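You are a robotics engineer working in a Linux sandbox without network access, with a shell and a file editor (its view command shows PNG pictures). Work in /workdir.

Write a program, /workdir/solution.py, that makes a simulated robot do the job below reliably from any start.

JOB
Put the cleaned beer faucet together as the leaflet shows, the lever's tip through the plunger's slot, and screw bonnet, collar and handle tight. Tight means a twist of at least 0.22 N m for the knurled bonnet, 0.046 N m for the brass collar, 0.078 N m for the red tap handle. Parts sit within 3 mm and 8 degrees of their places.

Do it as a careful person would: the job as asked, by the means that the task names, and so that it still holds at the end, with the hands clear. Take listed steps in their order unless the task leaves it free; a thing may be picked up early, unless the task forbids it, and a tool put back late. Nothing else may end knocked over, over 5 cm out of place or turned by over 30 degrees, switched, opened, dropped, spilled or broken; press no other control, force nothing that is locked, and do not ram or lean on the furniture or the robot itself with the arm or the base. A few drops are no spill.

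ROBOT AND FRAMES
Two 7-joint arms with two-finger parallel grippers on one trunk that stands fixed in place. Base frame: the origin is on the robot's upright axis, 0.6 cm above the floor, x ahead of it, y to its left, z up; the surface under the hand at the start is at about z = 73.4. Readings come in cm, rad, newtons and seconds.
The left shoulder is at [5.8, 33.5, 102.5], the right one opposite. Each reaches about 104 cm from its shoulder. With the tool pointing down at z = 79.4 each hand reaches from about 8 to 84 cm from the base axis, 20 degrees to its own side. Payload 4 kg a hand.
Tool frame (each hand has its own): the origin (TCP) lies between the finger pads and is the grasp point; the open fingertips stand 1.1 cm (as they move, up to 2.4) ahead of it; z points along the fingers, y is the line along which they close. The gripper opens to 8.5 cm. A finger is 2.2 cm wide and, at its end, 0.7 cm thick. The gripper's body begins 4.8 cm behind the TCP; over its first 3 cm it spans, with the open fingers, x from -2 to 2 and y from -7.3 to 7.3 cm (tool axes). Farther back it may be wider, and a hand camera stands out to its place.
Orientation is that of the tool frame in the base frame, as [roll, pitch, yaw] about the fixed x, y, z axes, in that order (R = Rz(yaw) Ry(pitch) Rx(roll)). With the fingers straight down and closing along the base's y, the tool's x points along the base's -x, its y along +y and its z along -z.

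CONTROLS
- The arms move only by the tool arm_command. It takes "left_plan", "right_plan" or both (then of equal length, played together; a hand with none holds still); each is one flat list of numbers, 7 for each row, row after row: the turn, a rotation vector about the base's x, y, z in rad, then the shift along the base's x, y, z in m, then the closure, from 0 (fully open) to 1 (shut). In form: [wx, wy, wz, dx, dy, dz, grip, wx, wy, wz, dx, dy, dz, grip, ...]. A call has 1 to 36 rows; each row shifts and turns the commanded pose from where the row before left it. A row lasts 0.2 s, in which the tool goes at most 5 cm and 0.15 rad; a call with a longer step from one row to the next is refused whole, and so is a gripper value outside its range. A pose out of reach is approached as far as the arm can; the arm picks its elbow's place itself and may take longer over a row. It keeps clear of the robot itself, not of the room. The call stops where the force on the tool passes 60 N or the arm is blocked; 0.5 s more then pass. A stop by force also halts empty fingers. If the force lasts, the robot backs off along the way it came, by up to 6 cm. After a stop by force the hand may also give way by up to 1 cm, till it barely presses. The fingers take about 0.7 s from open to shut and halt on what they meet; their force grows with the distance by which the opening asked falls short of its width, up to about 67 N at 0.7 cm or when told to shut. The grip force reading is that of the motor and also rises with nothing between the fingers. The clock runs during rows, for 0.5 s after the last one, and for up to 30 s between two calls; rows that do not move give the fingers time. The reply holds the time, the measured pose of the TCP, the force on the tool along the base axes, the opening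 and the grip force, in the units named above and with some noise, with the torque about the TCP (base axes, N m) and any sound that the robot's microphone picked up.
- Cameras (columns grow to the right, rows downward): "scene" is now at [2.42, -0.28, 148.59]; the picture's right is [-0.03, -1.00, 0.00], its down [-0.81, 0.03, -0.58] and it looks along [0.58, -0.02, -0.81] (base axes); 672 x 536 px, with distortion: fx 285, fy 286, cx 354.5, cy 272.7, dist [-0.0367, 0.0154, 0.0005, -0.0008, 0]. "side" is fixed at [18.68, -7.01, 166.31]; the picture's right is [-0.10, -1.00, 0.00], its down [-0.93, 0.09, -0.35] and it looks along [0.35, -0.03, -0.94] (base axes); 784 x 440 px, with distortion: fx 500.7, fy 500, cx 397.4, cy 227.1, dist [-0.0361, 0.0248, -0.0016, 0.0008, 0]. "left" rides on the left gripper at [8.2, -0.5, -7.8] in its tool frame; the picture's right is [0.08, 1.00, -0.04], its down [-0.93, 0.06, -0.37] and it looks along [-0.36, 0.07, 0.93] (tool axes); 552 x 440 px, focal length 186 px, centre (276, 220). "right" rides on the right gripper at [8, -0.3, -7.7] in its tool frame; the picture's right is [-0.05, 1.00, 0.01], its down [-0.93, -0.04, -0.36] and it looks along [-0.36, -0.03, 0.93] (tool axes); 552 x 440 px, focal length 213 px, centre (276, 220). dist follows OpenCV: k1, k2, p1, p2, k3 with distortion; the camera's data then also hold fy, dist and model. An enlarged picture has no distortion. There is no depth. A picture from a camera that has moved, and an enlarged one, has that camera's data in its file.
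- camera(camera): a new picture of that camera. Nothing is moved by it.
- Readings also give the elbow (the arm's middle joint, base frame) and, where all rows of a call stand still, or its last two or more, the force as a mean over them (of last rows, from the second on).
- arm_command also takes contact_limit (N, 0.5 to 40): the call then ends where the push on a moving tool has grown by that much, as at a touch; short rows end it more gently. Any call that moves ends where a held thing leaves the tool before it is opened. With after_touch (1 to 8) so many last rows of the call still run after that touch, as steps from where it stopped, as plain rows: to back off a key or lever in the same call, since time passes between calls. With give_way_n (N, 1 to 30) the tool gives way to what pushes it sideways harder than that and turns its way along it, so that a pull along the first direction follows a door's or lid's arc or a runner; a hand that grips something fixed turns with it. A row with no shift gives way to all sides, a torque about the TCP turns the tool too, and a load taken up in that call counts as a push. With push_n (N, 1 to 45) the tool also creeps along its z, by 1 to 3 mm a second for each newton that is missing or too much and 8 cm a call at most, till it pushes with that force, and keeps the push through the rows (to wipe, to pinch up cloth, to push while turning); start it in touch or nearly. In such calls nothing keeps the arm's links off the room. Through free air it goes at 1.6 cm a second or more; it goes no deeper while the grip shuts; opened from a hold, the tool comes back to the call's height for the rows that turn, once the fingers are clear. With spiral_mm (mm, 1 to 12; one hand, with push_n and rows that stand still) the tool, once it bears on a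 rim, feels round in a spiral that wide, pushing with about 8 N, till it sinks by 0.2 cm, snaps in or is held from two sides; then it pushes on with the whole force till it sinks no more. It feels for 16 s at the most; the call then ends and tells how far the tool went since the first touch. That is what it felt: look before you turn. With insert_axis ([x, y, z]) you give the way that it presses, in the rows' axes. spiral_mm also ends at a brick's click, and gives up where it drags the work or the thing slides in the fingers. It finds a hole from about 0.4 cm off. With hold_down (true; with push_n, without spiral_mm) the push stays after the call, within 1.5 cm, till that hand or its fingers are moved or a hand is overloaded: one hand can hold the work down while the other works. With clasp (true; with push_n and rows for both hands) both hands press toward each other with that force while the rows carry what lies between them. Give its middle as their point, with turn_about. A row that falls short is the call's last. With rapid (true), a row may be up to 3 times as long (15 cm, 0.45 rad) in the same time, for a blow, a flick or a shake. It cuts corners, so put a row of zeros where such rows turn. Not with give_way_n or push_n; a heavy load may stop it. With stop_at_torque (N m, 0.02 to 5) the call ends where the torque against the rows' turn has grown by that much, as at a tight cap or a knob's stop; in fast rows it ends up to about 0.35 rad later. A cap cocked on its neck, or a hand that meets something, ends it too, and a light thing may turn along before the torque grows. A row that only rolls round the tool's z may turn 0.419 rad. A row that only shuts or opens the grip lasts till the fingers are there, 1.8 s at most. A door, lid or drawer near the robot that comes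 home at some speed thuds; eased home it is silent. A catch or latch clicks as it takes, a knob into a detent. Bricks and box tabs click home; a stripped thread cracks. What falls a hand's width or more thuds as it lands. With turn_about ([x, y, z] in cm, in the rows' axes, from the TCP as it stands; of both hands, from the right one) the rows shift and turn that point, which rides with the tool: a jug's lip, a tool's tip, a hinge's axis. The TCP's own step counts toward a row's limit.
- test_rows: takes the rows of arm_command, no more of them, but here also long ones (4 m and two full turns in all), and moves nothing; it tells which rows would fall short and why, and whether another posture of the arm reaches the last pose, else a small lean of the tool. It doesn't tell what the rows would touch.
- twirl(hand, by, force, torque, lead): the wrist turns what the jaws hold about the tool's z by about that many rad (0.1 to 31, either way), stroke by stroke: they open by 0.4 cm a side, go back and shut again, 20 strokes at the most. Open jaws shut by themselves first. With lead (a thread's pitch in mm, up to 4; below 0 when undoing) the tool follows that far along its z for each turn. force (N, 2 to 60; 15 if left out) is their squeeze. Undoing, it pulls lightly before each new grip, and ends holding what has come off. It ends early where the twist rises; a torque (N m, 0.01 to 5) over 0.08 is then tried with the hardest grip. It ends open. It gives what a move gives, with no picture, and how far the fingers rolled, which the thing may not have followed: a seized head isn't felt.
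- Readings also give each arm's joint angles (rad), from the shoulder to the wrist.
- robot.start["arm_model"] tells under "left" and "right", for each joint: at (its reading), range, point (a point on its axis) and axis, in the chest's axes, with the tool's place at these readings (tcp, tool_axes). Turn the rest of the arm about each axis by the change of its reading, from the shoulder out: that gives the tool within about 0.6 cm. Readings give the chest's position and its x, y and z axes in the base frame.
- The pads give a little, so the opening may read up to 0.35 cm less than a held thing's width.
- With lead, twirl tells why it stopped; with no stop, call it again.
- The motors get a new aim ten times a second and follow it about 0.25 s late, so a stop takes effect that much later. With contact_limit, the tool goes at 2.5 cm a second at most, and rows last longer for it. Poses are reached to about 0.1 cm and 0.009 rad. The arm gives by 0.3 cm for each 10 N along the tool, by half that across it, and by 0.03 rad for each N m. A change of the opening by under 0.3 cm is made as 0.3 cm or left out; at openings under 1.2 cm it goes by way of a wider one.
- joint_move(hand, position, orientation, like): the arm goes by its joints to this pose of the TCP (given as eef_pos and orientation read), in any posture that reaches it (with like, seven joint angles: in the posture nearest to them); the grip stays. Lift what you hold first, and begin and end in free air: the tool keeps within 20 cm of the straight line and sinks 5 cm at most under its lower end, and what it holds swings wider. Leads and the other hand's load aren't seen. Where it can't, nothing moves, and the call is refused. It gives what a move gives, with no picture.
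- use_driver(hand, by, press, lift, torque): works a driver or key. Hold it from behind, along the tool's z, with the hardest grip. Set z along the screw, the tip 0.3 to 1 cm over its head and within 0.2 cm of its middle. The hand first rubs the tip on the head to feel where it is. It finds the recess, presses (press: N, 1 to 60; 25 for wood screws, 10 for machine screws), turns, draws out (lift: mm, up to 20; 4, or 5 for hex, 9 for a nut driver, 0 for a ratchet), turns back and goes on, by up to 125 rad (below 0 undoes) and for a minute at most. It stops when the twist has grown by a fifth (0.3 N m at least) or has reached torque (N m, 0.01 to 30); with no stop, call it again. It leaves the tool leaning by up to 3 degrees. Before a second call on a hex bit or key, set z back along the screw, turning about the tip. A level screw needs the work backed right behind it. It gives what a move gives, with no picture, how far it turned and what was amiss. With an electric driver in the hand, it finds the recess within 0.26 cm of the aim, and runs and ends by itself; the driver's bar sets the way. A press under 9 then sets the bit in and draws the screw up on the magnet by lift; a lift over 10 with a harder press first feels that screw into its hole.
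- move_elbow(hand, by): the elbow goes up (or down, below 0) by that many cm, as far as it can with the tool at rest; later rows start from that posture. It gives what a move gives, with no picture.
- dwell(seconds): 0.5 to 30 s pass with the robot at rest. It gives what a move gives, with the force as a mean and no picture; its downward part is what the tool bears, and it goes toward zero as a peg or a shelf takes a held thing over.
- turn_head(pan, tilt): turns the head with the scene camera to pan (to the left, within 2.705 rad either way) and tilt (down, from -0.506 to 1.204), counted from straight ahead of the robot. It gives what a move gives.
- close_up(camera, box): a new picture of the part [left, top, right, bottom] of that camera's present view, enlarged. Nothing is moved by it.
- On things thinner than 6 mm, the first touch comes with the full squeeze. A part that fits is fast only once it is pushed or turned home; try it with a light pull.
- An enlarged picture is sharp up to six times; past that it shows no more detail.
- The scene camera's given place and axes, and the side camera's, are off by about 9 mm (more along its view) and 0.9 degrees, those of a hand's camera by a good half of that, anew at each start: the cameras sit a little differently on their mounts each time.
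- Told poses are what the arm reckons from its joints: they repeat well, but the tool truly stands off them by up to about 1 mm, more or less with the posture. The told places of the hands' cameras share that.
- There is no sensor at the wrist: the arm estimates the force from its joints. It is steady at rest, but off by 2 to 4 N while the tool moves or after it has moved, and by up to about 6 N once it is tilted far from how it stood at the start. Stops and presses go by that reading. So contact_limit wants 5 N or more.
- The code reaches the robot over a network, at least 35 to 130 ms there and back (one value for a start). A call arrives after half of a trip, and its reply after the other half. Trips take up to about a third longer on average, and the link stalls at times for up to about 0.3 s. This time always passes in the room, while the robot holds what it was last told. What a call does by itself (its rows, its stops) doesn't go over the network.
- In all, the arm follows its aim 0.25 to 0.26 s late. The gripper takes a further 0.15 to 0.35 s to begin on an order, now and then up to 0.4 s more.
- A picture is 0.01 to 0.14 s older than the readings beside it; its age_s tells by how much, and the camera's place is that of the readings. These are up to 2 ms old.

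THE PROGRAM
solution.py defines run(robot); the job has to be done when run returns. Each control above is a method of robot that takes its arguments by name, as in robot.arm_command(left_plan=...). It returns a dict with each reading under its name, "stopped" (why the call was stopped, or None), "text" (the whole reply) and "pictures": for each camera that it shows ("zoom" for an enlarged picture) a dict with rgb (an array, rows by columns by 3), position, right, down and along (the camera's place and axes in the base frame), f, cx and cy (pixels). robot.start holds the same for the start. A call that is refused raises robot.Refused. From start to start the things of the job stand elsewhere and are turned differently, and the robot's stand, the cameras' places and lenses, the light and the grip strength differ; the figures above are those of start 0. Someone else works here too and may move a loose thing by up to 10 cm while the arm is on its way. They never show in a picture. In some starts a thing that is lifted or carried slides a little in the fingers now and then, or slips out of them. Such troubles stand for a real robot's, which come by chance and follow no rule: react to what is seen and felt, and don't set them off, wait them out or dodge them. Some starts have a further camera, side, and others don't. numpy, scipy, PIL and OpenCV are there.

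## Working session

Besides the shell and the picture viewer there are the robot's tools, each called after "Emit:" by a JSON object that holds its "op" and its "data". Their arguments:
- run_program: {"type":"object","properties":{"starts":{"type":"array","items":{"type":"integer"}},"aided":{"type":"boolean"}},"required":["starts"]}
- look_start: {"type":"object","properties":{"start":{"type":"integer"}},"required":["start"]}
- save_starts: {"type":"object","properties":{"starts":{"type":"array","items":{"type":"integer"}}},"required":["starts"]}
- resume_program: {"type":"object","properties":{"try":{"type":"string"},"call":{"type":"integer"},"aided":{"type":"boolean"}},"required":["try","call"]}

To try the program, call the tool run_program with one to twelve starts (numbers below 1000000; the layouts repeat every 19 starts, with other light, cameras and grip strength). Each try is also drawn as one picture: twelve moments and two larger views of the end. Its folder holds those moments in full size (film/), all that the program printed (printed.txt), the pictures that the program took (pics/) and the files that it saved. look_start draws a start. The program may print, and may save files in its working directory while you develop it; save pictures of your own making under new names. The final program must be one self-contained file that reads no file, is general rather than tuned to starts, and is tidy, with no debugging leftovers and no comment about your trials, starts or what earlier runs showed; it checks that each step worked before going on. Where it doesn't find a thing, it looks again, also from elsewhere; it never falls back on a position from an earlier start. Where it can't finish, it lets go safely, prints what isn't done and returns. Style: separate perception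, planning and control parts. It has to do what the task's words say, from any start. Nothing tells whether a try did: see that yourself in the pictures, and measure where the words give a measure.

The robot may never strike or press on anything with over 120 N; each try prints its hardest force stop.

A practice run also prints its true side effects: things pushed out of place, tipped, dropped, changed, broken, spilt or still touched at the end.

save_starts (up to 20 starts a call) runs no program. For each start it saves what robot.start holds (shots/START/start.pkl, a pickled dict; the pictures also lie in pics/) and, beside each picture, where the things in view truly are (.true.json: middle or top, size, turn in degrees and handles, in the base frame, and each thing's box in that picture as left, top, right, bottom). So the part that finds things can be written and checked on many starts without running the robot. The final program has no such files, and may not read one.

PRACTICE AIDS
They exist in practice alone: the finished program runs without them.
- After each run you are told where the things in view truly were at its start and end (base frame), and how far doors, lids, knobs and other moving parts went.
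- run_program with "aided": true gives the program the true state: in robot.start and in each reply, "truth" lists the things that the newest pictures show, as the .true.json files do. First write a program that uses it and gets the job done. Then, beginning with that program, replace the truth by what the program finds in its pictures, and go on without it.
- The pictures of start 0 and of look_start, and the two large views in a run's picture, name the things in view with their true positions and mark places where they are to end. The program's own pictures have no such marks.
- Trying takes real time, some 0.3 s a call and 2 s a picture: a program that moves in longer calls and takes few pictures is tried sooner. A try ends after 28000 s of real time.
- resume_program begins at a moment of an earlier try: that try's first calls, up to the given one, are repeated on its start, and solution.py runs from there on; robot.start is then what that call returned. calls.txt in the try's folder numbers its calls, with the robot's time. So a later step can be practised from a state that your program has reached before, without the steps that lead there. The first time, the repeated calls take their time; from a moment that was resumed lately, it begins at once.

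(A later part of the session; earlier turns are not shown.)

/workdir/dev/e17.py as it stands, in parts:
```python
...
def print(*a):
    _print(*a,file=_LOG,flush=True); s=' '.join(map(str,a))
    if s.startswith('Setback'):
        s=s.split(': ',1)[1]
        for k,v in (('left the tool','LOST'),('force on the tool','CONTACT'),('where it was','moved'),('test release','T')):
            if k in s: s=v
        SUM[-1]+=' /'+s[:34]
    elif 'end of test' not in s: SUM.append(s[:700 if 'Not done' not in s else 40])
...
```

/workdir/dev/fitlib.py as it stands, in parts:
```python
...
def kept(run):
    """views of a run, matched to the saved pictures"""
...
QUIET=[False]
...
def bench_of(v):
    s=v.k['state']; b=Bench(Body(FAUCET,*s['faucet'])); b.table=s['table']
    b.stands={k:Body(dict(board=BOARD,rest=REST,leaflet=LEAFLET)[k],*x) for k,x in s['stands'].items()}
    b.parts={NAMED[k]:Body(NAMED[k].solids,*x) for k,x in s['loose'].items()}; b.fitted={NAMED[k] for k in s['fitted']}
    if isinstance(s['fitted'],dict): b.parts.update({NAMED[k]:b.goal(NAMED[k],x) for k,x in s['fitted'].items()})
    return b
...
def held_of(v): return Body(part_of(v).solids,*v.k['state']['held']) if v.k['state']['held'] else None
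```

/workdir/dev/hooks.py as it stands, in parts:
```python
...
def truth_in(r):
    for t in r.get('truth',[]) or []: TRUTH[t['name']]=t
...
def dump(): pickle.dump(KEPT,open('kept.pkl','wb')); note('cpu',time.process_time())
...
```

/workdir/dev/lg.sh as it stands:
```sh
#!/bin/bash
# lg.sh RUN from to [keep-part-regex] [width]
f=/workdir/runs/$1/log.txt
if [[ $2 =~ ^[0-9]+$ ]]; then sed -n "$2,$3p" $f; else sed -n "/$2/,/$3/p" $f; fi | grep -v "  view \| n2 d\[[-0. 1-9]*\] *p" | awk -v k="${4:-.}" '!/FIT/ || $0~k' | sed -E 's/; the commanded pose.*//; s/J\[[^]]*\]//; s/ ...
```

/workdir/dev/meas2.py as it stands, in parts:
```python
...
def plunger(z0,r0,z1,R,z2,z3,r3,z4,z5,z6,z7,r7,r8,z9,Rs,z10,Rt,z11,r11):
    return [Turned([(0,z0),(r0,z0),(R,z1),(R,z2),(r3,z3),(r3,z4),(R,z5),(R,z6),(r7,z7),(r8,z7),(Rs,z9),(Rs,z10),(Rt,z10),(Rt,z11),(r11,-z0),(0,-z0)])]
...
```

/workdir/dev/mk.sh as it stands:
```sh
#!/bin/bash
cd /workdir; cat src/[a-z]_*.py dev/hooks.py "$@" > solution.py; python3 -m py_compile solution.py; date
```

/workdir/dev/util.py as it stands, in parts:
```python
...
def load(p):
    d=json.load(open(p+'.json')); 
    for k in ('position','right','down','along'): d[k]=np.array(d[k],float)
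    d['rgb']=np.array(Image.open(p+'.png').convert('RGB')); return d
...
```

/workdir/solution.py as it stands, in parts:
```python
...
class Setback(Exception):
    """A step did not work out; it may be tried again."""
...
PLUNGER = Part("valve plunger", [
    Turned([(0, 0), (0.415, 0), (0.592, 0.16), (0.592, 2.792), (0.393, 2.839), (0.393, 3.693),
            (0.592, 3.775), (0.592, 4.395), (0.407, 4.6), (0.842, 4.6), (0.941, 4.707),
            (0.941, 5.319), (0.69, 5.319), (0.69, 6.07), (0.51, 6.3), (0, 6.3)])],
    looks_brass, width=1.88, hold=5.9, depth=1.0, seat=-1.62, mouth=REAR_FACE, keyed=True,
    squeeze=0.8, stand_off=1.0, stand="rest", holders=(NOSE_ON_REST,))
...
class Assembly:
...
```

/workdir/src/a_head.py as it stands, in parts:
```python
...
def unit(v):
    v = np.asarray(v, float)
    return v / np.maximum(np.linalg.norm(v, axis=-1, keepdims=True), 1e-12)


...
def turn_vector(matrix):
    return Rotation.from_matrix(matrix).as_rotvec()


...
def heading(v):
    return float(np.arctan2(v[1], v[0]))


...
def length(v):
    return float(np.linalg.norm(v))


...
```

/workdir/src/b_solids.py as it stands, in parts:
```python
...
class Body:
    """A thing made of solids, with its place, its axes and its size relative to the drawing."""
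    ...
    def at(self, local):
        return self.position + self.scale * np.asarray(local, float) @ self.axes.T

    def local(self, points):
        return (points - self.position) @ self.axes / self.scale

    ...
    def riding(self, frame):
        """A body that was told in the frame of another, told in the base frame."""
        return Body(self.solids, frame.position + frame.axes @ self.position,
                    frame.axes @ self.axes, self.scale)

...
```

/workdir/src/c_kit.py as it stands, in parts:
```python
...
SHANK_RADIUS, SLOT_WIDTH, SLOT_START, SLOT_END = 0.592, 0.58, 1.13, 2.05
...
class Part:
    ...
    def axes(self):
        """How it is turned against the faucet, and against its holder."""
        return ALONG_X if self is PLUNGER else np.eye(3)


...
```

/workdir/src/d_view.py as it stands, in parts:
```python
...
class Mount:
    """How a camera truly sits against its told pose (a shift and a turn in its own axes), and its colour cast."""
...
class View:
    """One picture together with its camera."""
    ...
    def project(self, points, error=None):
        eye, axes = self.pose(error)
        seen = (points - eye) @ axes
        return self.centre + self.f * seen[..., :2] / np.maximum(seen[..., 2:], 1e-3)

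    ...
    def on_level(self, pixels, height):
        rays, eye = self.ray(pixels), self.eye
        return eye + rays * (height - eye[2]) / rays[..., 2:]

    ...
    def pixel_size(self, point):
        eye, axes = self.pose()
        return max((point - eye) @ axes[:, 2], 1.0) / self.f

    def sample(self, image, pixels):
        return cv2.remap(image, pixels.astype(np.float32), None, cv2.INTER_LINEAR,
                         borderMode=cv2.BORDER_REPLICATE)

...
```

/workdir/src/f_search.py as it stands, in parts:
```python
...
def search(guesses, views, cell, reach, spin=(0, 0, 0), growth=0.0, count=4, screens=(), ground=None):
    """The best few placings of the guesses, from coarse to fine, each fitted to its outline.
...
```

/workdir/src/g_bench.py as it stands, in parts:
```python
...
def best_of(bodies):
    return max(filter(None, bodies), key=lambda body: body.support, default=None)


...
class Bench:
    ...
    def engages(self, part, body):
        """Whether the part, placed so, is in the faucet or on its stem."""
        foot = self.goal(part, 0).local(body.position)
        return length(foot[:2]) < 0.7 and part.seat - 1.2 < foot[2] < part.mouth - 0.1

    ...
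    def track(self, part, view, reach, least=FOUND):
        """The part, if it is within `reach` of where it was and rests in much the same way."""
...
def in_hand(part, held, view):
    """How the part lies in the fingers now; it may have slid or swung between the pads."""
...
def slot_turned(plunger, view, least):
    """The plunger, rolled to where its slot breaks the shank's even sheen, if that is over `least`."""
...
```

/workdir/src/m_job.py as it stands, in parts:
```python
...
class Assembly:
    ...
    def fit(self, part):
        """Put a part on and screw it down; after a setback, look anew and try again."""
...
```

View /workdir/tmp/a.png

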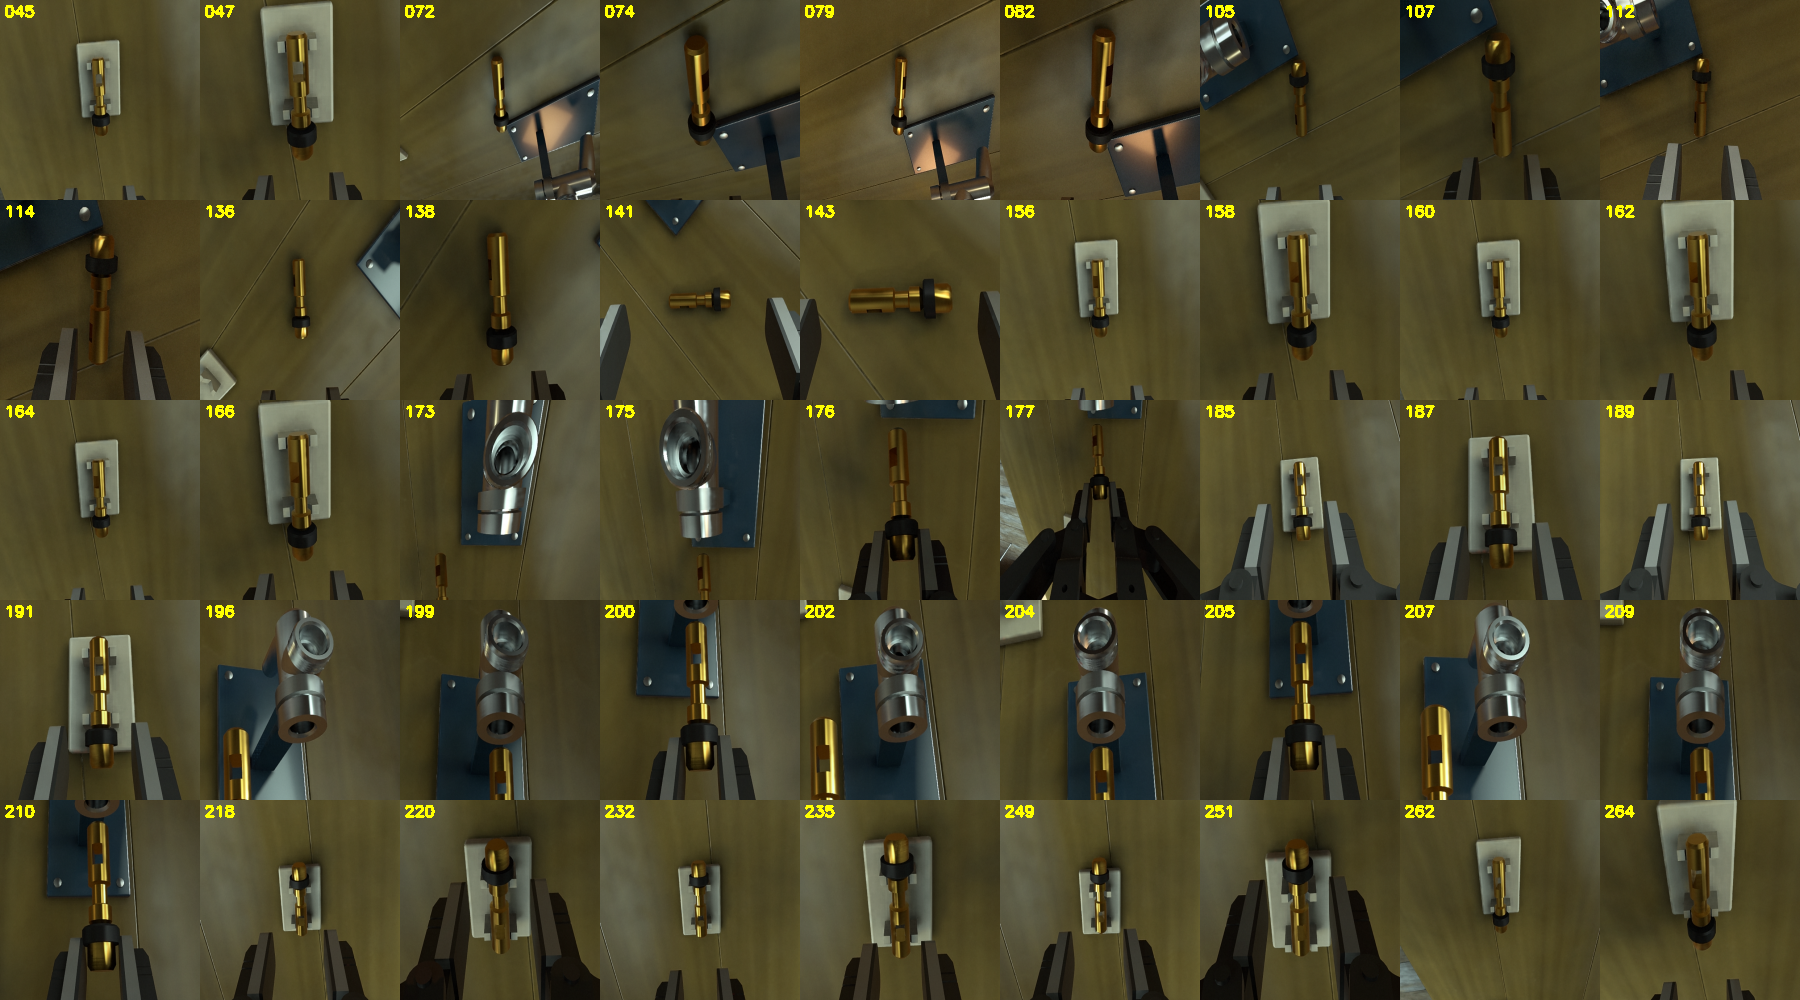

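```bash
cd /workdir && grep -n "slot_turned" src/*.py && grep -h "^def slot_turned" -A42 src/*.py && grep -h "^def in_hand" -A26 src/*.py && grep -h "^def angle_of" -A8 src/*.py && grep -h "def pinpoint" -A20 src/g_bench.py; cat dev/e14.py
```

```text
src/g_bench.py:319:            found = slot_turned(found, view, 0.25)
src/g_bench.py:396:def slot_turned(plunger, view, least):
src/m_job.py:305:        self.held = slot_turned(found, view.from_tool(), 0.08) if part is PLUNGER else found
def slot_turned(plunger, view, least):
    """The plunger, rolled to where its slot breaks the shank's even sheen, if that is over `least`."""
    def tones(start, end):
        points = [[(SHANK_RADIUS * np.cos(angle), SHANK_RADIUS * np.sin(angle), z) for angle in angles]
                  for z in np.linspace(start, end, 12)]
        return view.sample(view.tone, view.project(plunger.at(points)))

    angles = heading(plunger.local(view.eye)) + np.linspace(-1.25, 1.25, 72)
    within = tones(SLOT_START + 0.1, SLOT_END - 0.1)
    beside = tones(SLOT_START - 0.4, SLOT_START - 0.1), tones(SLOT_END + 0.1, SLOT_END + 0.4)
    oddness = np.minimum(*(np.linalg.norm(within - side.mean(axis=0), axis=2) for side in beside))
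    oddness = np.log(oddness.mean(axis=0) + 4 * view.grain)
    rolls = np.radians(np.arange(-90, 90, 2))
    gaps = abs(SHANK_RADIUS * np.sin(angles - rolls[:, None])) < SLOT_WIDTH / 2
    likeness = unit(gaps - gaps.mean(axis=1, keepdims=True)) @ unit(oddness - oddness.mean())
    roll = rolls[likeness.argmax()]
    note("roll", np.degrees(roll), likeness.max())  # DEV
    return plunger.moved(spin=plunger.axis * roll) if abs(roll) > least and likeness.max() > 0.45 else plunger


def in_hand(part, held, view):
    """How the part lies in the fingers now; it may have slid or swung between the pads."""
    def merit(body):
        """The support, less what it takes to believe in such a slide: down is likelier than across."""
        shift = (body.at(grip) - pivot) @ axes.T
        return body.support - 0.2 * length(shift[:2]) - 0.06 * abs(shift[2]) - 0.15 * angle_of(body, held) ** 0.5

    axes, view, grip = view.hand.axes, view.from_tool(), Z * part.hold
    pivot, taper = held.at(grip), 0.06 * (part is HANDLE)
    swung = [held.swung(np.cross(Y, held.axis) * askew, pivot).swung(Y * angle, pivot)
             for angle in np.linspace(-1.4, 1.4, 29) for askew in np.unique(np.linspace(-taper, taper, 7))]
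    cocked = [held.swung(spin, pivot) for spin in grid(0.1, (0.2, 0.2, 0) if part in WASHERS else (0, 0, 0))]
    guesses = [held, *slide([held], [view], 0.04, (0.25, 0, 0.25), None),
               *best_distinct(slide(cocked, [view], 0.05, (0.25, 0, 1.5), None, peaks=2), 2),
               *search(swung, [view], 0.1, (1.2, 0, 1.8), 0.1 * Y, count=2)]
    found = [fit(body, [view], (0.06, 0.04, 0.06), (0.01, 0.02, 0.01), spreads=WIDE) for body in guesses]
    show("held was", held); show("held same", found[0]); show("held other", max(found, key=merit))  # DEV
    return max(found, key=merit)


def slot_turned(plunger, view, least):
    """The plunger, rolled to where its slot breaks the shank's even sheen, if that is over `least`."""
    def tones(start, end):
        points = [[(SHANK_RADIUS * np.cos(angle), SHANK_RADIUS * np.sin(angle), z) for angle in angles]
                  for z in np.linspace(start, end, 12)]
        return view.sample(view.tone, view.project(plunger.at(points)))

def angle_of(body, other):
    """By how much one body is turned against another."""
    return length(turn_vector(body.axes @ other.axes.T))


def much_the_same(body, other):
    return abs(body.skin - other.skin).max() < 0.7 and angle_of(body, other) < 0.2


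    def pinpoint(self, part, view):
        """Place a part that has just been seen, from a close picture."""
        found = self.track(part, view, 0.8, self.FAINT)
        if not found:
            raise Setback(f"the {part.name} isn't where it was")
        if part is PLUNGER and not self.engages(part, found):
            found = slot_turned(found, view, 0.25)
        self.parts[part] = found

    # ---- parts on the faucet

    def stem_top(self, views):
        """The top of the lever, which may lean in the neck."""
        upright = Body(STEM, self.faucet.at(Z * BALL_MIDDLE), self.faucet.axes, self.scale)
        screens = self.bodies(but=LEVER)
        leaning = [upright.moved(spin=spin) for spin in grid(0.04, (0.2, 0.2, 0))]
        likeliest = max(leaning, key=lambda stem: sum(match(stem, np.zeros((1, 3)), view, 0.1) for view in views))
        stem, other = (fit(guess, views, 0.015, 0.03, screens=screens) for guess in (upright, likeliest))
        show("stem", stem); show("stem", other)  # DEV
        return (other if other.support > stem.support + 0.1 else stem).at(Z * (STEM_TOP - BALL_MIDDLE))

_run=run
def run(robot):
    try: truth_in(robot.start); _run(robot)
    except Exception: print(traceback.format_exc()[-700:])
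    finally: dump()
```

```bash
cd /workdir && cat > dev/e18.py <<'E'
# Logging build (practice only): stops after the plunger.
_run=run; _fit=Assembly.fit
def fit_(self,part):
    if part is not PLUNGER: raise Setback('end of test')
    _fit(self,part)
Assembly.fit=fit_
def run(robot):
    try: truth_in(robot.start); _run(robot)
    except Exception: print(traceback.format_exc()[-700:])
    finally: dump()
E
dev/mk.sh dev/e18.py && wc -l solution.py
```

```text
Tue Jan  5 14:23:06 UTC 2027
2310 solution.py
```

Emit:
{"op": "run_program", "data": {"starts": [38015], "aided": true}}

```text
start 38015: the program ran to its end; ended at 126 s after 58 calls; force stops 0; side effects: none; picture: runs/056_start38015/film.png
truly, at the start (base frame, cm): valve plunger middle [56.1, -39.7, 77.1], turned -98.0 degrees; ball lever middle [57.2, -1.1, 78.9], turned -89.0 degrees; black ball washer middle [51.6, -1.2, 76.7], turned -95.0 degrees; blue friction washer middle [51.6, 4.1, 76.6], turned -93.0 degrees; knurled bonnet middle [52.4, 9.6, 76.6], turned 31.0 degrees; brass collar middle [57.3, 3.0, 76.0], turned -42.0 degrees; red tap handle middle [58.2, 9.8, 79.5], turned 72.0 degrees; plunger rest middle [56.2, -38.8, 75.8], turned -98.0 degrees; drying board middle [54.3, 4.3, 76.0], turned -89.0 degrees; white spacer middle [51.9, -57.0, 76.4], turned -125.0 degrees
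truly, at the end (base frame, cm): valve plunger middle [65.5, -16.0, 82.4], turned -92.0 degrees; ball lever middle [57.2, -1.1, 78.9], turned -89.0 degrees; black ball washer middle [51.6, -1.2, 76.7], turned -95.0 degrees; blue friction washer middle [51.6, 4.1, 76.6], turned -93.0 degrees; knurled bonnet middle [52.4, 9.6, 76.6], turned 31.0 degrees; brass collar middle [57.3, 3.0, 76.0], turned -42.0 degrees; red tap handle middle [58.2, 9.8, 79.5], turned 72.0 degrees; white spacer middle [51.9, -57.0, 76.4], turned -125.0 degrees; white spacer middle [46.4, -72.8, 76.4], turned -68.0 degrees; rubber bumper middle [51.3, -77.0, 75.6], turned -92.0 degrees; plunger rest middle [56.2, -38.8, 75.8], turned -98.0 degrees; rubber bumper middle [59.3, -77.3, 75.6], turned -92.0 degrees; black rod grip middle [69.3, -77.7, 78.4], turned -92.0 degrees; scrap tray middle [73.7, -66.2, 76.0], turned -142.0 degrees
Stopped: end of test. Not done: ball lever, black ball washer, blue friction washer, knurled bonnet, brass collar, red tap handle.
```

```bash
cd /workdir && cp dev/final_050.py solution.py && ls -d runs/056* && dev/lg.sh 056_start38015 60 2000 "plunger|held" 200 | grep -E "roll|Setback|TRUE|held |FIT plunger" | cut -c1-120 | tail -70
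```

```text
runs/056_start38015
 FIT plunger [56.47 -36.63 77.26] z [-0.14 -0.98 0.] sup0.98 0.98 0.73 ERR[-0.09 -0.05 0.17]
 FIT plunger [55.78 -41.11 77.26] z [0.12 0.99 0.] sup0.34 0.34 0.67 ERR[0.09 1.71 0.17]
 FIT plunger [56.47 -36.55 77.26] z [-0.14 -0.99 0.] sup0.69 0.69 0.77 ERR[-0.07 0.02 0.17]
 FIT plunger [56.46 -36.58 77.17] z [-0.14 -0.99 -0.00] sup0.63 0.63 0.78 ERR[-0.08 -0.01 0.06]
 FIT plunger [56.52 -36.54 77.26] z [-0.14 -0.99 0.] sup0.70 0.7 0.79 ERR[-0.02 0.03 0.17]
 FIT plunger [56.52 -36.56 77.21] z [-0.14 -0.99 0.00] sup0.64 0.64 0.79 ERR[-0.02 0. 0.12]
 roll -14.0 0.86
 TRUE plunger ([56.1, -39.7, 77.1], -98.0, 1, [76.2, 78.1])
 FIT held was [5.94 -0.01 1.36] z [-1. 0.00 0.00] sup0.00 
 FIT held same [5.93 -0.05 1.36] z [-1. 0.00 0.00] sup0.67 
 FIT held other [5.91 -0.05 1.40] z [-1. 0.00 0.00] sup0.69 
 roll -4.0 0.81
 TRUE plunger ([65.3, -21.7, 82.5], -92.0, 1, [81.5, 83.4])
 FIT plunger [65.33 -18.49 82.55] z [-0.03 -0.99 0.00] sup0.00 ERR[-0.08 0.05 0.06]
 TRUE plunger ([65.5, -16.0, 82.4], -92.0, 3, [81.4, 83.4])
 FIT plunger [65.70 -12.82 82.61] z [-0.05 -0.99 -0.01] sup0.47 0.47 0.77 ERR[0.01 0.02 0.18]
 FIT plunger [65.48 -12.81 82.62] z [-0.02 -1. -0.01] sup0.47 0.47 0.76 ERR[-0.09 0.03 0.18]
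```

```bash
cd /workdir && cat dev/fitlib.py | head -70; sed -n 1,75p src/d_view.py; grep -n "SLOT_START\|SHANK_RADIUS" src/c_kit.py | head -4
```

```text
import sys,pickle; sys.path.insert(0,'/workdir/dev')
import glob
for _f in sorted(glob.glob('/workdir/src/[a-z]_*.py')): exec(compile(open(_f).read(),_f,'exec'))
from util import montage, load
np.set_printoptions(precision=3, suppress=True, linewidth=200)
def overlay(view,bodies,screens=(),k=1,gap=4.0,crop=None):
    im=cv2.resize(view.rgb,None,fx=k,fy=k,interpolation=cv2.INTER_CUBIC)
    allp=[]
    for b in bodies:
        t=Trace(b,view,4,[x for x in list(bodies)+list(screens) if x is not b],gap)
        if not len(t.local): continue
        o,w=t.nearest_edges(2)
        for p,oo,ww in zip(t.pixels,o,w):
            q=(p+.5)*k-.5; allp.append(q)
            im[int(round(q[1])),int(round(q[0]))]=(0,255,0) if abs(oo)<1.2 and ww>.2 else (255,0,255)
            if k>1: cv2.circle(im,(int(round(q[0]*16)),int(round(q[1]*16))),12,(0,255,0) if abs(oo)<1.2 and ww>.2 else (255,0,255),-1,cv2.LINE_AA,4)
    if crop and allp:
        allp=np.array(allp); a=np.maximum(allp.min(0)-crop,0).astype(int); b=(allp.max(0)+crop).astype(int); im=im[a[1]:b[1],a[0]:b[0]]
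    return im
def genfit(make,x0,sig,spreads=(8,5,3,2,1.5,1.5),verbose=True):
    """make(x)-> list of (body,view,error,screens). Slow generic fit, shape may depend on x."""
    from scipy.spatial import cKDTree
    x=np.array(x0,float); sig=np.array(sig,float)
    for sp in spreads:
        items=make(x); tr=[]
        for b,v,e,sc in items:
            v.mount.error=e; t=Trace(b,v,int(2*sp+2),sc); tr.append((t,)+t.nearest_edges(sp))
        J=[]
        for i in range(len(x)):
            h=sig[i]*1e-3; x2=x.copy(); x2[i]+=h; col=[]
            for (b,v,e,sc),(t,o,w),(b0,_,e0,_) in zip(make(x2),tr,items):
                loc=t.local
                if b.solids is not b0.solids and len(loc):
                    v.mount.error=e0
                    if not hasattr(t,'idx'):
                        t.eye=b0.local(v.eye); t.sp=5*v.pixel_size(b0.position)
                        t.raw=[s.origin+s.edges((t.eye-s.origin)@s.axes,t.sp)[0]@s.axes.T for s in b0.solids if s.drawn]
                        t.idx=cKDTree(np.vstack(t.raw)).query(loc)[1]
                    raw=[]
                    for s,s0,r0 in zip([s for s in b.solids if s.drawn],[s for s in b0.solids if s.drawn],t.raw):
                        same=np.array_equal(s.origin,s0.origin) and (np.array_equal(s.profile,s0.profile) if hasattr(s,'profile') else np.array_equal(s.corners,s0.corners))
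                        r=r0 if same else s.origin+s.edges((t.eye-s.origin)@s.axes,t.sp)[0]@s.axes.T
                        raw.append(r if r.shape==r0.shape and np.abs(r-r0).max(initial=0)<50*h else r0)
                    loc=np.vstack(raw)[t.idx]
                col.append(((v.project(b.at(loc),e)-t.pixels)*t.normals).sum(1)/1e-3)
            J.append(np.concatenate(col))
        J=np.array(J).T; o=np.concatenate([a[1] for a in tr]); w=np.concatenate([a[2] for a in tr])
        d=np.zeros(len(x)); z=(x-x0)/sig
        for it in range(8):
            r=o-J@d; ww=w/(1+(r/(sp*.4))**2)**2*.1
            H=J.T@(J*ww[:,None])+np.eye(len(x)); d=np.linalg.solve(H,J.T@(ww*o)-z)
        x=x+d*sig; r=o-J@d
        if verbose: print(sp,'n',len(o),'inl',round(float((w*(abs(r)<1.2)).mean()),3),'rms',round(float(np.sqrt((ww*r*r).sum()/ww.sum())),3))
    for b,v,e,sc in make(x): v.mount.error=e
    return x,np.sqrt(np.diag(np.linalg.inv(H)))*sig
class LazyView(View):
    def __init__(self): pass
    def __getattr__(self,name):
        if name.startswith('__') or 'rgb' in self.__dict__: raise AttributeError(name)
        from PIL import Image
        k=self.k; mt=Mount(); mt.error=k['e']; View.__init__(self,dict(k['pic'],rgb=np.array(Image.open(self.file).convert('RGB'))),mt)
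        if k['side']!='scene': self.hand=Body(gripper(round(k['w'],1)),*(k.get('hand') or (k['p'],k['R'])))
        return getattr(self,name)
    def __copy__(self):
        self.rgb; v=LazyView(); v.__dict__.update(self.__dict__); return v
def kept(run):
    """views of a run, matched to the saved pictures"""
    import json
    d=glob.glob(f'/workdir/runs/{run}')[0]; K=pickle.load(open(d+'/kept.pkl','rb'))
    files=sorted(glob.glob(d+'/pics/*.png'),key=lambda f:int(f.split('/')[-1].split('_')[0]))
# ======================================================================================
# Perception: pictures and outline fitting
# ======================================================================================

class Mount:
    """How a camera truly sits against its told pose (a shift and a turn in its own axes), and its colour cast."""

    SPREAD = np.array([0.5, 0.5, 0.7, 0.01, 0.01, 0.01])

    def __init__(self, error=(0.0,) * 6):
        self.error, self.cast = np.array(error), np.ones(3)


class View:
    """One picture together with its camera."""

    def __init__(self, picture, mount):
        self.rgb, self.mount = np.asarray(picture["rgb"], np.uint8), mount
        self.f, self.centre = picture["f"], np.array([picture["cx"], picture["cy"]]) - 0.5
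        self.size = np.array(self.rgb.shape[1::-1])
        self.told_position = np.array(picture["position"], float)
        axes = np.column_stack([picture[name] for name in ("right", "down", "along")])
        self.told_axes = Rotation.from_matrix(axes).as_matrix()
        self.tone = cv2.GaussianBlur(np.sqrt(self.rgb.astype(np.float32) + 10), (0, 0), 0.8)
        steps = np.linalg.norm(self.tone[::3, 2::3] - self.tone[::3, :-2:3], axis=2) / 2
        self.grain = max(float(np.median(steps)), 0.02)
        self.hand, self.load, self.edge_maps = None, None, {}

    @property
    def screens(self):
        return [body for body in (self.hand, self.load) if body]

    def from_tool(self):
        """The same picture with everything told in the frame of the tool that carries the camera."""
        view = copy.copy(self)
        view.told_position = self.hand.local(self.told_position)
        view.told_axes = self.hand.axes.T @ self.told_axes
        view.hand = Body(self.hand.solids, np.zeros(3))
        return view

    def mounted(self, error):
        view = copy.copy(self)
        view.mount = Mount(error)
        return view

    def pose(self, error=None):
        error = self.mount.error if error is None else error
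        return self.told_position + self.told_axes @ error[:3], self.told_axes @ turn(error[3:])

    @property
    def eye(self):
        return self.pose()[0]

    def project(self, points, error=None):
        eye, axes = self.pose(error)
        seen = (points - eye) @ axes
        return self.centre + self.f * seen[..., :2] / np.maximum(seen[..., 2:], 1e-3)

    def ray(self, pixels):
        offsets = (np.asarray(pixels, float) - self.centre) / self.f
        return unit(np.insert(offsets, 2, 1.0, axis=-1) @ self.pose()[1].T)

    def on_level(self, pixels, height):
        rays, eye = self.ray(pixels), self.eye
        return eye + rays * (height - eye[2]) / rays[..., 2:]

    def shows(self, pixels, margin=3):
        return ((pixels > margin) & (pixels < self.size - 1 - margin)).all(axis=-1)

    def pixel_size(self, point):
        eye, axes = self.pose()
        return max((point - eye) @ axes[:, 2], 1.0) / self.f

    def sample(self, image, pixels):
        return cv2.remap(image, pixels.astype(np.float32), None, cv2.INTER_LINEAR,
12:SHANK_RADIUS, SLOT_WIDTH, SLOT_START, SLOT_END = 0.592, 0.58, 1.13, 2.05
```

```bash
cd /workdir && grep "mount " runs/056_start38015/log.txt; grep "FIT faucet" runs/056_start38015/log.txt | head -1 | cut -c1-160; sed -n 70,100p dev/fitlib.py | cut -c1-220; grep -h "^def search\|^def fit\|^def slide\|^def grid\|^class Body" -A1 src/*.py | cut -c1-160; grep -n "^class Body" -A14 src/b_solids.py | cut -c1-140 | tail -11
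```

```text
    mount left [ 0.054 -0.312  0.605  0.    -0.004 -0.002]
    mount right [ 0.059 -0.601 -0.379  0.001  0.002 -0.001]
    FIT faucet [ 65.555 -14.39   82.611] x [-0.04 -1.    0.  ] z [0. 0. 1.] s1.003 sup0.68 
    files=sorted(glob.glob(d+'/pics/*.png'),key=lambda f:int(f.split('/')[-1].split('_')[0]))
    meta=[json.load(open(f[:-4]+'.json')) for f in files]; out=[]; used=set()
    for i,k in enumerate(K):
        v=LazyView(); v.k=k; v.tag=k['tag']; v.side=k['side']; v.width=k['w']; v.number=i; v.truth=k['truth']; out.append(v)
        for j,(f,m) in enumerate(zip(files,meta)):
            if j not in used and m['f']==k['pic']['f'] and m['cx']==k['pic']['cx'] and m['cy']==k['pic']['cy'] and np.allclose(m['position'],k['pic']['position']) and m.get('age_s')==k['pic'].get('age_s'):
                used.add(j); v.file=f; break
    return out
QUIET=[False]
def note(*a):
    if not QUIET[0]: print('   ',*a)
def show(name,b): note('FIT',name,b.position,'x',np.round(b.axes[:,0],2),'z',b.axis,'s%.3f sup%.2f'%(b.scale,b.support),*[np.round(x,2) for x in getattr(b,'detail',())]); return b
NAMED={p.name:p for p in PARTS}
def bench_of(v):
    s=v.k['state']; b=Bench(Body(FAUCET,*s['faucet'])); b.table=s['table']
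    b.stands={k:Body(dict(board=BOARD,rest=REST,leaflet=LEAFLET)[k],*x) for k,x in s['stands'].items()}
    b.parts={NAMED[k]:Body(NAMED[k].solids,*x) for k,x in s['loose'].items()}; b.fitted={NAMED[k] for k in s['fitted']}
    if isinstance(s['fitted'],dict): b.parts.update({NAMED[k]:b.goal(NAMED[k],x) for k,x in s['fitted'].items()})
    return b
def part_of(v): return NAMED[v.tag.split(' ',1)[1]]
def held_of(v): return Body(part_of(v).solids,*v.k['state']['held']) if v.k['state']['held'] else None
class Body:
    """A thing made of solids, with its place, its axes and its size relative to the drawing."""
--
def fit(body, views, shift=0.3, spin=0.0, growth=0.0, screens=(), spreads=NARROW, play=0.02):
    """The body moved onto its outline in the views, by about the given shift, spin and growth."""
--
def grid(cell, reach):
    """Offsets `cell` apart, up to `reach` either way along x, y and z."""
--
def slide(guesses, views, cell, reach, ground, peaks=1):
    """Each guess shifted, by up to `reach` and along the ground, to where it matches the views best."""
--
def search(guesses, views, cell, reach, spin=(0, 0, 0), growth=0.0, count=4, screens=(), ground=None):
    """The best few placings of the guesses, from coarse to fine, each fitted to its outline.
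120-        self.solids, self.scale = solids, scale
121-        self.position, self.axes = np.array(position, float), np.array(axes, float)
122-        self.support = 0.0
123-
124-    @property
125-    def axis(self):
126-        return self.axes[:, 2]
127-
128-    @property
129-    def extent(self):
130-        return max(solid.radius for solid in self.solids)
```

```bash
cd /workdir && cat > dev/t30.py <<'E'
exec(open('/workdir/dev/fitlib.py').read()); QUIET[0]=True
import json
from PIL import Image
M=dict(l=[0.054,-0.312,0.605,0,-0.004,-0.002],r=[0.059,-0.601,-0.379,0.001,0.002,-0.001])
H={**{n:76.1 for n in (74,82,107,114,138,143)},**{n:77.2 for n in (47,158,162,166,187,191,220,235,251,264)},**{n:82.6 for n in (176,200,205,210)}}
out=[]
for n,h in sorted(H.items()):
    f=f'/workdir/runs/055_start38015/pics/{n:03d}_zoom'; pic=dict(json.load(open(f+'.json')),rgb=np.array(Image.open(f+'.png').convert('RGB')))
    v=View(pic,Mount(M['r'])); mid=v.on_level(v.size/2,h); G=[]
    for yaw in np.radians(np.arange(0,360,6)):
        z=np.array([np.cos(yaw),np.sin(yaw),0.06*(h<77)]); z=unit(z); y=unit(np.cross(z,Z)); G.append(Body(PLUNGER.solids,mid-3.2*z,np.column_stack([np.cross(y,z),y,z]),1.0))
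    b=best_of(search(G,[v],0.15,(1.2,1.2,0.9),0.05*np.ones(3),count=3)); b=fit(b,[v],0.2,0.03)
    y=unit(np.cross(b.axis,Z)); b2=Body(PLUNGER.solids,b.position,np.column_stack([np.cross(y,b.axis),y,b.axis]),1.0)
    r=slot_turned(b2,v,0); print(n,b.position,b.axis,'sup %.2f'%b.support,'roll %.0f'%np.degrees(turn_vector(r.axes@b2.axes.T)@b.axis),'eye %.0f'%np.degrees(heading(b2.local(v.eye))),flush=True)
    out.append((n,pic,b2.position,b2.axes))
pickle.dump(out,open('/workdir/tmp/slot38015.pkl','wb'))
E
OMP_NUM_THREADS=1 timeout 550 python3 dev/t30.py
```

```text
47 [ 56.514 -36.582  77.133] [-0.141 -0.99   0.009] sup 0.69 roll -14 eye -2
74 [ 56.028 -17.714  75.382] [ 0.915 -0.397  0.078] sup 0.76 roll -48 eye -3
82 [ 55.174 -17.352  75.902] [ 0.917 -0.394  0.061] sup 0.74 roll -48 eye 2
107 [ 55.729 -16.994  75.303] [ 0.917 -0.395  0.058] sup 0.61 roll -72 eye 2
114 [ 56.207 -17.311  76.276] [ 0.916 -0.397  0.049] sup 0.57 roll -74 eye -2
138 [ 57.283 -23.015  75.47 ] [ 0.685 -0.725  0.069] sup 0.74 roll 68 eye -2
143 [ 57.266 -23.021  75.404] [ 0.684 -0.727  0.057] sup 0.71 roll 68 eye -3
158 [ 56.585 -36.739  77.267] [-0.161 -0.987 -0.002] sup 0.65 roll 14 eye 4
162 [ 56.578 -36.791  77.151] [-0.159 -0.987  0.007] sup 0.65 roll 30 eye -2
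166 [ 56.584 -36.744  77.278] [-0.16  -0.987 -0.006] sup 0.66 roll 16 eye 4
176 [ 65.031 -18.361  81.889] [ 0.003 -1.    -0.001] sup 0.24 roll -14 eye -19
187 [ 56.625 -36.539  77.028] [-0.118 -0.993  0.002] sup 0.65 roll -14 eye -2
191 [ 56.612 -36.552  77.207] [-0.117 -0.993 -0.012] sup 0.68 roll -16 eye -2
200 [ 65.368 -18.502  82.657] [-0.028 -1.     0.005] sup 0.71 roll 18 eye 13
205 [ 65.383 -18.515  82.598] [-0.031 -0.999  0.009] sup 0.67 roll -12 eye -5
210 [ 65.421 -18.498  82.517] [-0.031 -1.     0.003] sup 0.69 roll 12 eye 7
220 [ 56.598 -36.476  77.109] [-0.118 -0.993  0.017] sup 0.74 roll -12 eye 2
235 [ 56.557 -36.362  77.227] [-0.117 -0.993  0.003] sup 0.71 roll -6 eye 2
251 [ 56.422 -36.938  77.216] [-0.133 -0.991  0.005] sup 0.60 roll 6 eye 2
264 [ 56.587 -35.996  77.099] [-0.146 -0.989  0.014] sup 0.67 roll 14 eye -2
```

```bash
cd /workdir && cat > dev/t31.py <<'E'
exec(open('/workdir/dev/fitlib.py').read()); QUIET[0]=True
T=[]
for n,pic,p,ax in pickle.load(open('/workdir/tmp/slot38015.pkl','rb')):
    if n in (74,82,107,114,138,143,176,264): continue
    v=View(pic,Mount([0.059,-0.601,-0.379,0.001,0.002,-0.001])); b=Body(PLUNGER.solids,p,ax,1.0)
    e=heading(b.local(v.eye)); A=e+np.linspace(-1.4,1.4,240)
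    P=np.array([[(SHANK_RADIUS*np.cos(a),SHANK_RADIUS*np.sin(a),z) for a in A] for z in np.linspace(0.4,2.8,240)])
    im=np.clip(v.sample(v.rgb.astype(np.float32),v.project(b.at(P)))**0.7*6.5,0,255).astype(np.uint8).copy()
    r=turn_vector(slot_turned(b,v,0).axes@ax.T)@b.axis
    for s in (-1,1):
        x=int((r+s*np.arcsin(.29/.592)-A[0])/2.8*240); im[:25,x:x+2]=im[-25:,x:x+2]=(0,255,255)
    for z in (SLOT_START,SLOT_END): y=int((z-.4)*100); im[y,:12]=im[y,-12:]=(0,255,255)
    cv2.putText(im,str(n),(4,16),0,0.5,(255,255,255),2); T.append(im)
cv2.imwrite('/workdir/tmp/a.png',np.vstack([np.hstack(T[:6]),np.hstack(T[6:12])])[...,::-1])
E
python3 dev/t31.py
```

```text
(no output)
```

View /workdir/tmp/a.png

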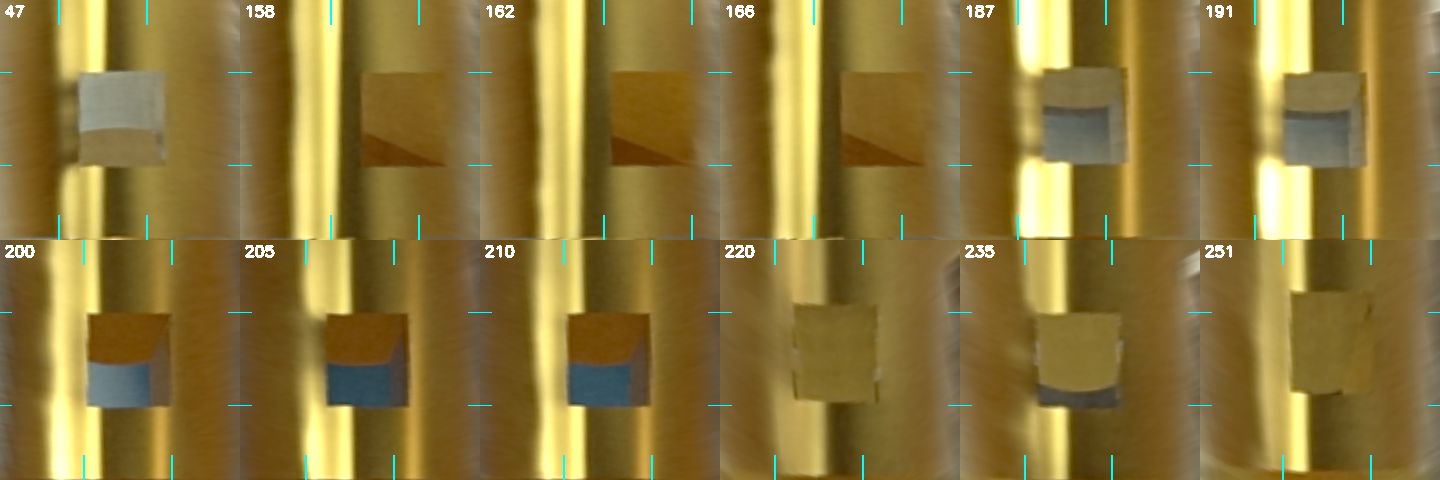

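```bash
cd /workdir && cat > dev/t32.py <<'E'
# unwrapped shanks with true roll, from kept runs -> tmp/shanks{k}.pkl
exec(open('/workdir/dev/fitlib.py').read()); QUIET[0]=True
k=int(sys.argv[1]); out=[]; ZS=np.arange(0.4,2.801,0.01)
def unwrap(b,v):
    y=unit(np.cross(b.axis,Z)); b=Body(PLUNGER.solids,b.position,np.column_stack([np.cross(y,b.axis),y,b.axis]),b.scale)
    e=heading(b.local(v.eye)); A=e+np.linspace(-1.25,1.25,72)
    P=np.array([[(SHANK_RADIUS*np.cos(a),SHANK_RADIUS*np.sin(a),z) for a in A] for z in ZS])
    return dict(T=v.sample(v.tone,v.project(b.at(P))),A=A,grain=v.grain,px=v.pixel_size(b.position),sup=None)
if k==0:
    for n,pic,p,ax in pickle.load(open('/workdir/tmp/slot38015.pkl','rb')):
        if n!=176: out.append(dict(unwrap(Body(PLUNGER.solids,p,ax,1.0),View(pic,Mount([0.059,-0.601,-0.379,0.001,0.002,-0.001]))),name=f'x:{n}',tilt=None,kind='x'))
R=[d.split('/')[-2] for d in sorted(glob.glob('/workdir/runs/*/kept.pkl')) if d.split('/')[-2]>='026'][k::2]
for run in R:
    try: V=kept(run)
    except Exception as e: print(run,e); continue
    for v in V:
        if v.side=='scene' or 'plunger' not in v.tag or 'file' not in v.__dict__: continue
        try:
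            t=(v.truth or {}).get('valve plunger')
            if not t: continue
            if v.tag.startswith('pick'):
                b=bench_of(v); p=b.parts[PLUNGER]
                if v.pixel_size(p.middle)*v.size.min()>13 or b.engages(PLUNGER,p): continue
                f=b.track(PLUNGER,v,0.8,b.FAINT); kind='pick'
            elif v.tag.startswith('insert') and v.k['state']['held']:
                h=held_of(v); p=h.riding(v.hand)
                if length(v.project(p.middle)-v.size/2)>70 or v.pixel_size(p.middle)*v.size.min()>13: continue
                g=in_hand(PLUNGER,h,v); f=g.riding(v.hand); f.support=g.support; kind='hand'
            else: continue
            if f: out.append(dict(unwrap(f,v),name=f'{run}:{v.number}',tilt=t['tilt'],kind=kind,sup=f.support))
        except Exception as e: print(run,v.number,repr(e)[:60])
        for a in ('rgb','tone','edge_maps'): v.__dict__.pop(a,None)
pickle.dump(out,open(f'/workdir/tmp/shanks{k}.pkl','wb')); print(len(R),len(out))
E
export OMP_NUM_THREADS=1; (python3 dev/t32.py 0 2>&1 | tail -4 & python3 dev/t32.py 1 2>&1 | tail -4; wait)
```

```text
62 243
62 270
```

```bash
cd /workdir && cat > dev/t33.py <<'E'
import pickle,numpy as np,cv2
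from scipy import ndimage
D=sum((pickle.load(open(f'/workdir/tmp/shanks{k}.pkl','rb')) for k in (0,1)),[]); ZS=np.arange(0.4,2.801,0.01)
R,W,S,E=0.592,0.58,1.13,2.05
unit=lambda v:v/np.maximum(np.linalg.norm(v,axis=-1,keepdims=True),1e-12)
rolls=np.radians(np.arange(-90,90,2))
def rows(d,a,b): return d['T'][np.round((np.linspace(a,b,12)-.4)*100).astype(int)]
def odd(d):
    w=rows(d,S+.1,E-.1); return np.minimum(*(np.linalg.norm(w-s.mean(0),axis=2) for s in (rows(d,S-.4,S-.1),rows(d,E+.1,E+.4)))).mean(0)
def ends(d,n=3,both='sum'):
    k=np.zeros(6*n+1); k[[0,2*n,4*n,6*n]]=1/3,-1,1,-1/3
    st=np.linalg.norm(ndimage.correlate1d(d['T'],k,axis=0),axis=2)
    o=[]
    for z in (S,E):
        c=st[abs(ZS-z)<.25]; o.append(c[np.log(c+d['grain']).sum(1).argmax()])
    return o
def like(d,o):
    g=abs(R*np.sin(d['A']-rolls[:,None]))<W/2
    return unit(g-g.mean(1,keepdims=True))@unit(o-o.mean())
L=lambda x,d,k:np.log(x+k*d['grain'])
M=dict(old=lambda d:like(d,L(odd(d),d,4)))
for n in (3,5):
  for k in (2,4):
    M[f'ends{n}{k}']=lambda d,n=n,k=k:like(d,sum(L(e,d,k) for e in ends(d,n)))
    M[f'both{n}{k}']=lambda d,n=n,k=k:like(d,L(odd(d),d,4)+sum(L(e,d,k) for e in ends(d,n)))
    M[f'sat{n}{k}']=lambda d,n=n,k=k:like(d,sum(np.tanh(e/(2*k*d['grain'])) for e in ends(d,n)))
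    M[f'satb{n}{k}']=lambda d,n=n,k=k:like(d,np.tanh(odd(d)/(4*k*d['grain']))+sum(np.tanh(e/(2*k*d['grain'])) for e in ends(d,n)))
X={47:0,158:34,162:33,166:35,187:2,191:2,200:18,205:0,210:13,220:0,235:2,251:8}
for d in D:
    if d['kind']=='x': d['tilt']=X.get(int(d['name'][2:]))
D=[d for d in D if d['tilt'] is not None and (d['sup'] or 1)>.45]
def err(f):
    o=[]
    for d in D:
        l=f(d); t=d['tilt']; o.append((abs(abs(np.degrees(rolls[l.argmax()]))-min(t,180-t)),l.max(),np.degrees(rolls[l.argmax()])))
    return np.array(o)
if __name__=='__main__':
    t=np.array([min(d['tilt'],180-d['tilt']) for d in D]); x=np.array([d['kind']=='x' for d in D]); print(len(D),(t<10).sum(),(t>=10).sum(),np.percentile([d['px'] for d in D],[5,50,95]))
    for n,f in M.items():
        e=err(f); print(f'{n:8s}',*(f'| mean {e[m,0].mean():.1f} >8:{(e[m,0]>8).sum():2d} >16:{(e[m,0]>16).sum():2d} weak:{(e[m,1]<.45).sum():2d}' for m in ((t<10)&~x,(t>=10)&~x,x)))
E
python3 dev/t33.py
```

```text
480 263 217 [0.01513045 0.01970379 0.02349316]
old      | mean 3.6 >8:30 >16: 1 weak: 0 | mean 4.8 >8:24 >16:16 weak: 1 | mean 9.4 >8: 7 >16: 2 weak: 0
ends32   | mean 1.7 >8: 2 >16: 0 weak: 0 | mean 2.5 >8:11 >16: 5 weak: 1 | mean 0.8 >8: 0 >16: 0 weak: 0
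both32   | mean 2.0 >8: 2 >16: 0 weak: 0 | mean 2.5 >8: 9 >16: 5 weak: 1 | mean 1.6 >8: 1 >16: 0 weak: 0
sat32    | mean 1.8 >8: 3 >16: 0 weak: 0 | mean 2.8 >8:12 >16: 5 weak: 1 | mean 0.6 >8: 0 >16: 0 weak: 0
satb32   | mean 1.9 >8: 3 >16: 0 weak: 0 | mean 2.7 >8:10 >16: 3 weak: 1 | mean 0.9 >8: 0 >16: 0 weak: 0
ends34   | mean 1.7 >8: 3 >16: 0 weak: 0 | mean 2.6 >8:12 >16: 6 weak: 1 | mean 0.8 >8: 0 >16: 0 weak: 0
both34   | mean 2.0 >8: 4 >16: 0 weak: 0 | mean 2.6 >8:10 >16: 5 weak: 1 | mean 2.2 >8: 1 >16: 0 weak: 0
sat34    | mean 1.8 >8: 3 >16: 0 weak: 0 | mean 2.4 >8: 9 >16: 4 weak: 1 | mean 0.8 >8: 0 >16: 0 weak: 0
satb34   | mean 1.9 >8: 3 >16: 0 weak: 0 | mean 2.4 >8: 7 >16: 3 weak: 1 | mean 0.8 >8: 0 >16: 0 weak: 0
ends52   | mean 2.4 >8: 7 >16: 0 weak: 0 | mean 2.7 >8: 9 >16: 6 weak: 1 | mean 2.4 >8: 1 >16: 0 weak: 0
both52   | mean 2.7 >8:11 >16: 0 weak: 0 | mean 2.6 >8: 8 >16: 5 weak: 1 | mean 3.4 >8: 2 >16: 0 weak: 0
sat52    | mean 2.6 >8: 7 >16: 0 weak: 0 | mean 3.0 >8:11 >16: 5 weak: 1 | mean 1.1 >8: 0 >16: 0 weak: 0
satb52   | mean 2.6 >8: 7 >16: 0 weak: 0 | mean 2.9 >8: 9 >16: 3 weak: 1 | mean 1.8 >8: 0 >16: 0 weak: 0
ends54   | mean 2.4 >8: 7 >16: 0 weak: 0 | mean 2.7 >8: 9 >16: 6 weak: 1 | mean 2.4 >8: 1 >16: 0 weak: 0
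both54   | mean 2.7 >8:11 >16: 0 weak: 0 | mean 2.7 >8: 9 >16: 5 weak: 1 | mean 3.4 >8: 2 >16: 0 weak: 0
sat54    | mean 2.6 >8: 9 >16: 0 weak: 0 | mean 2.6 >8: 8 >16: 4 weak: 1 | mean 1.1 >8: 0 >16: 0 weak: 0
satb54   | mean 2.5 >8: 8 >16: 0 weak: 0 | mean 2.5 >8: 5 >16: 2 weak: 1 | mean 1.6 >8: 0 >16: 0 weak: 0
```

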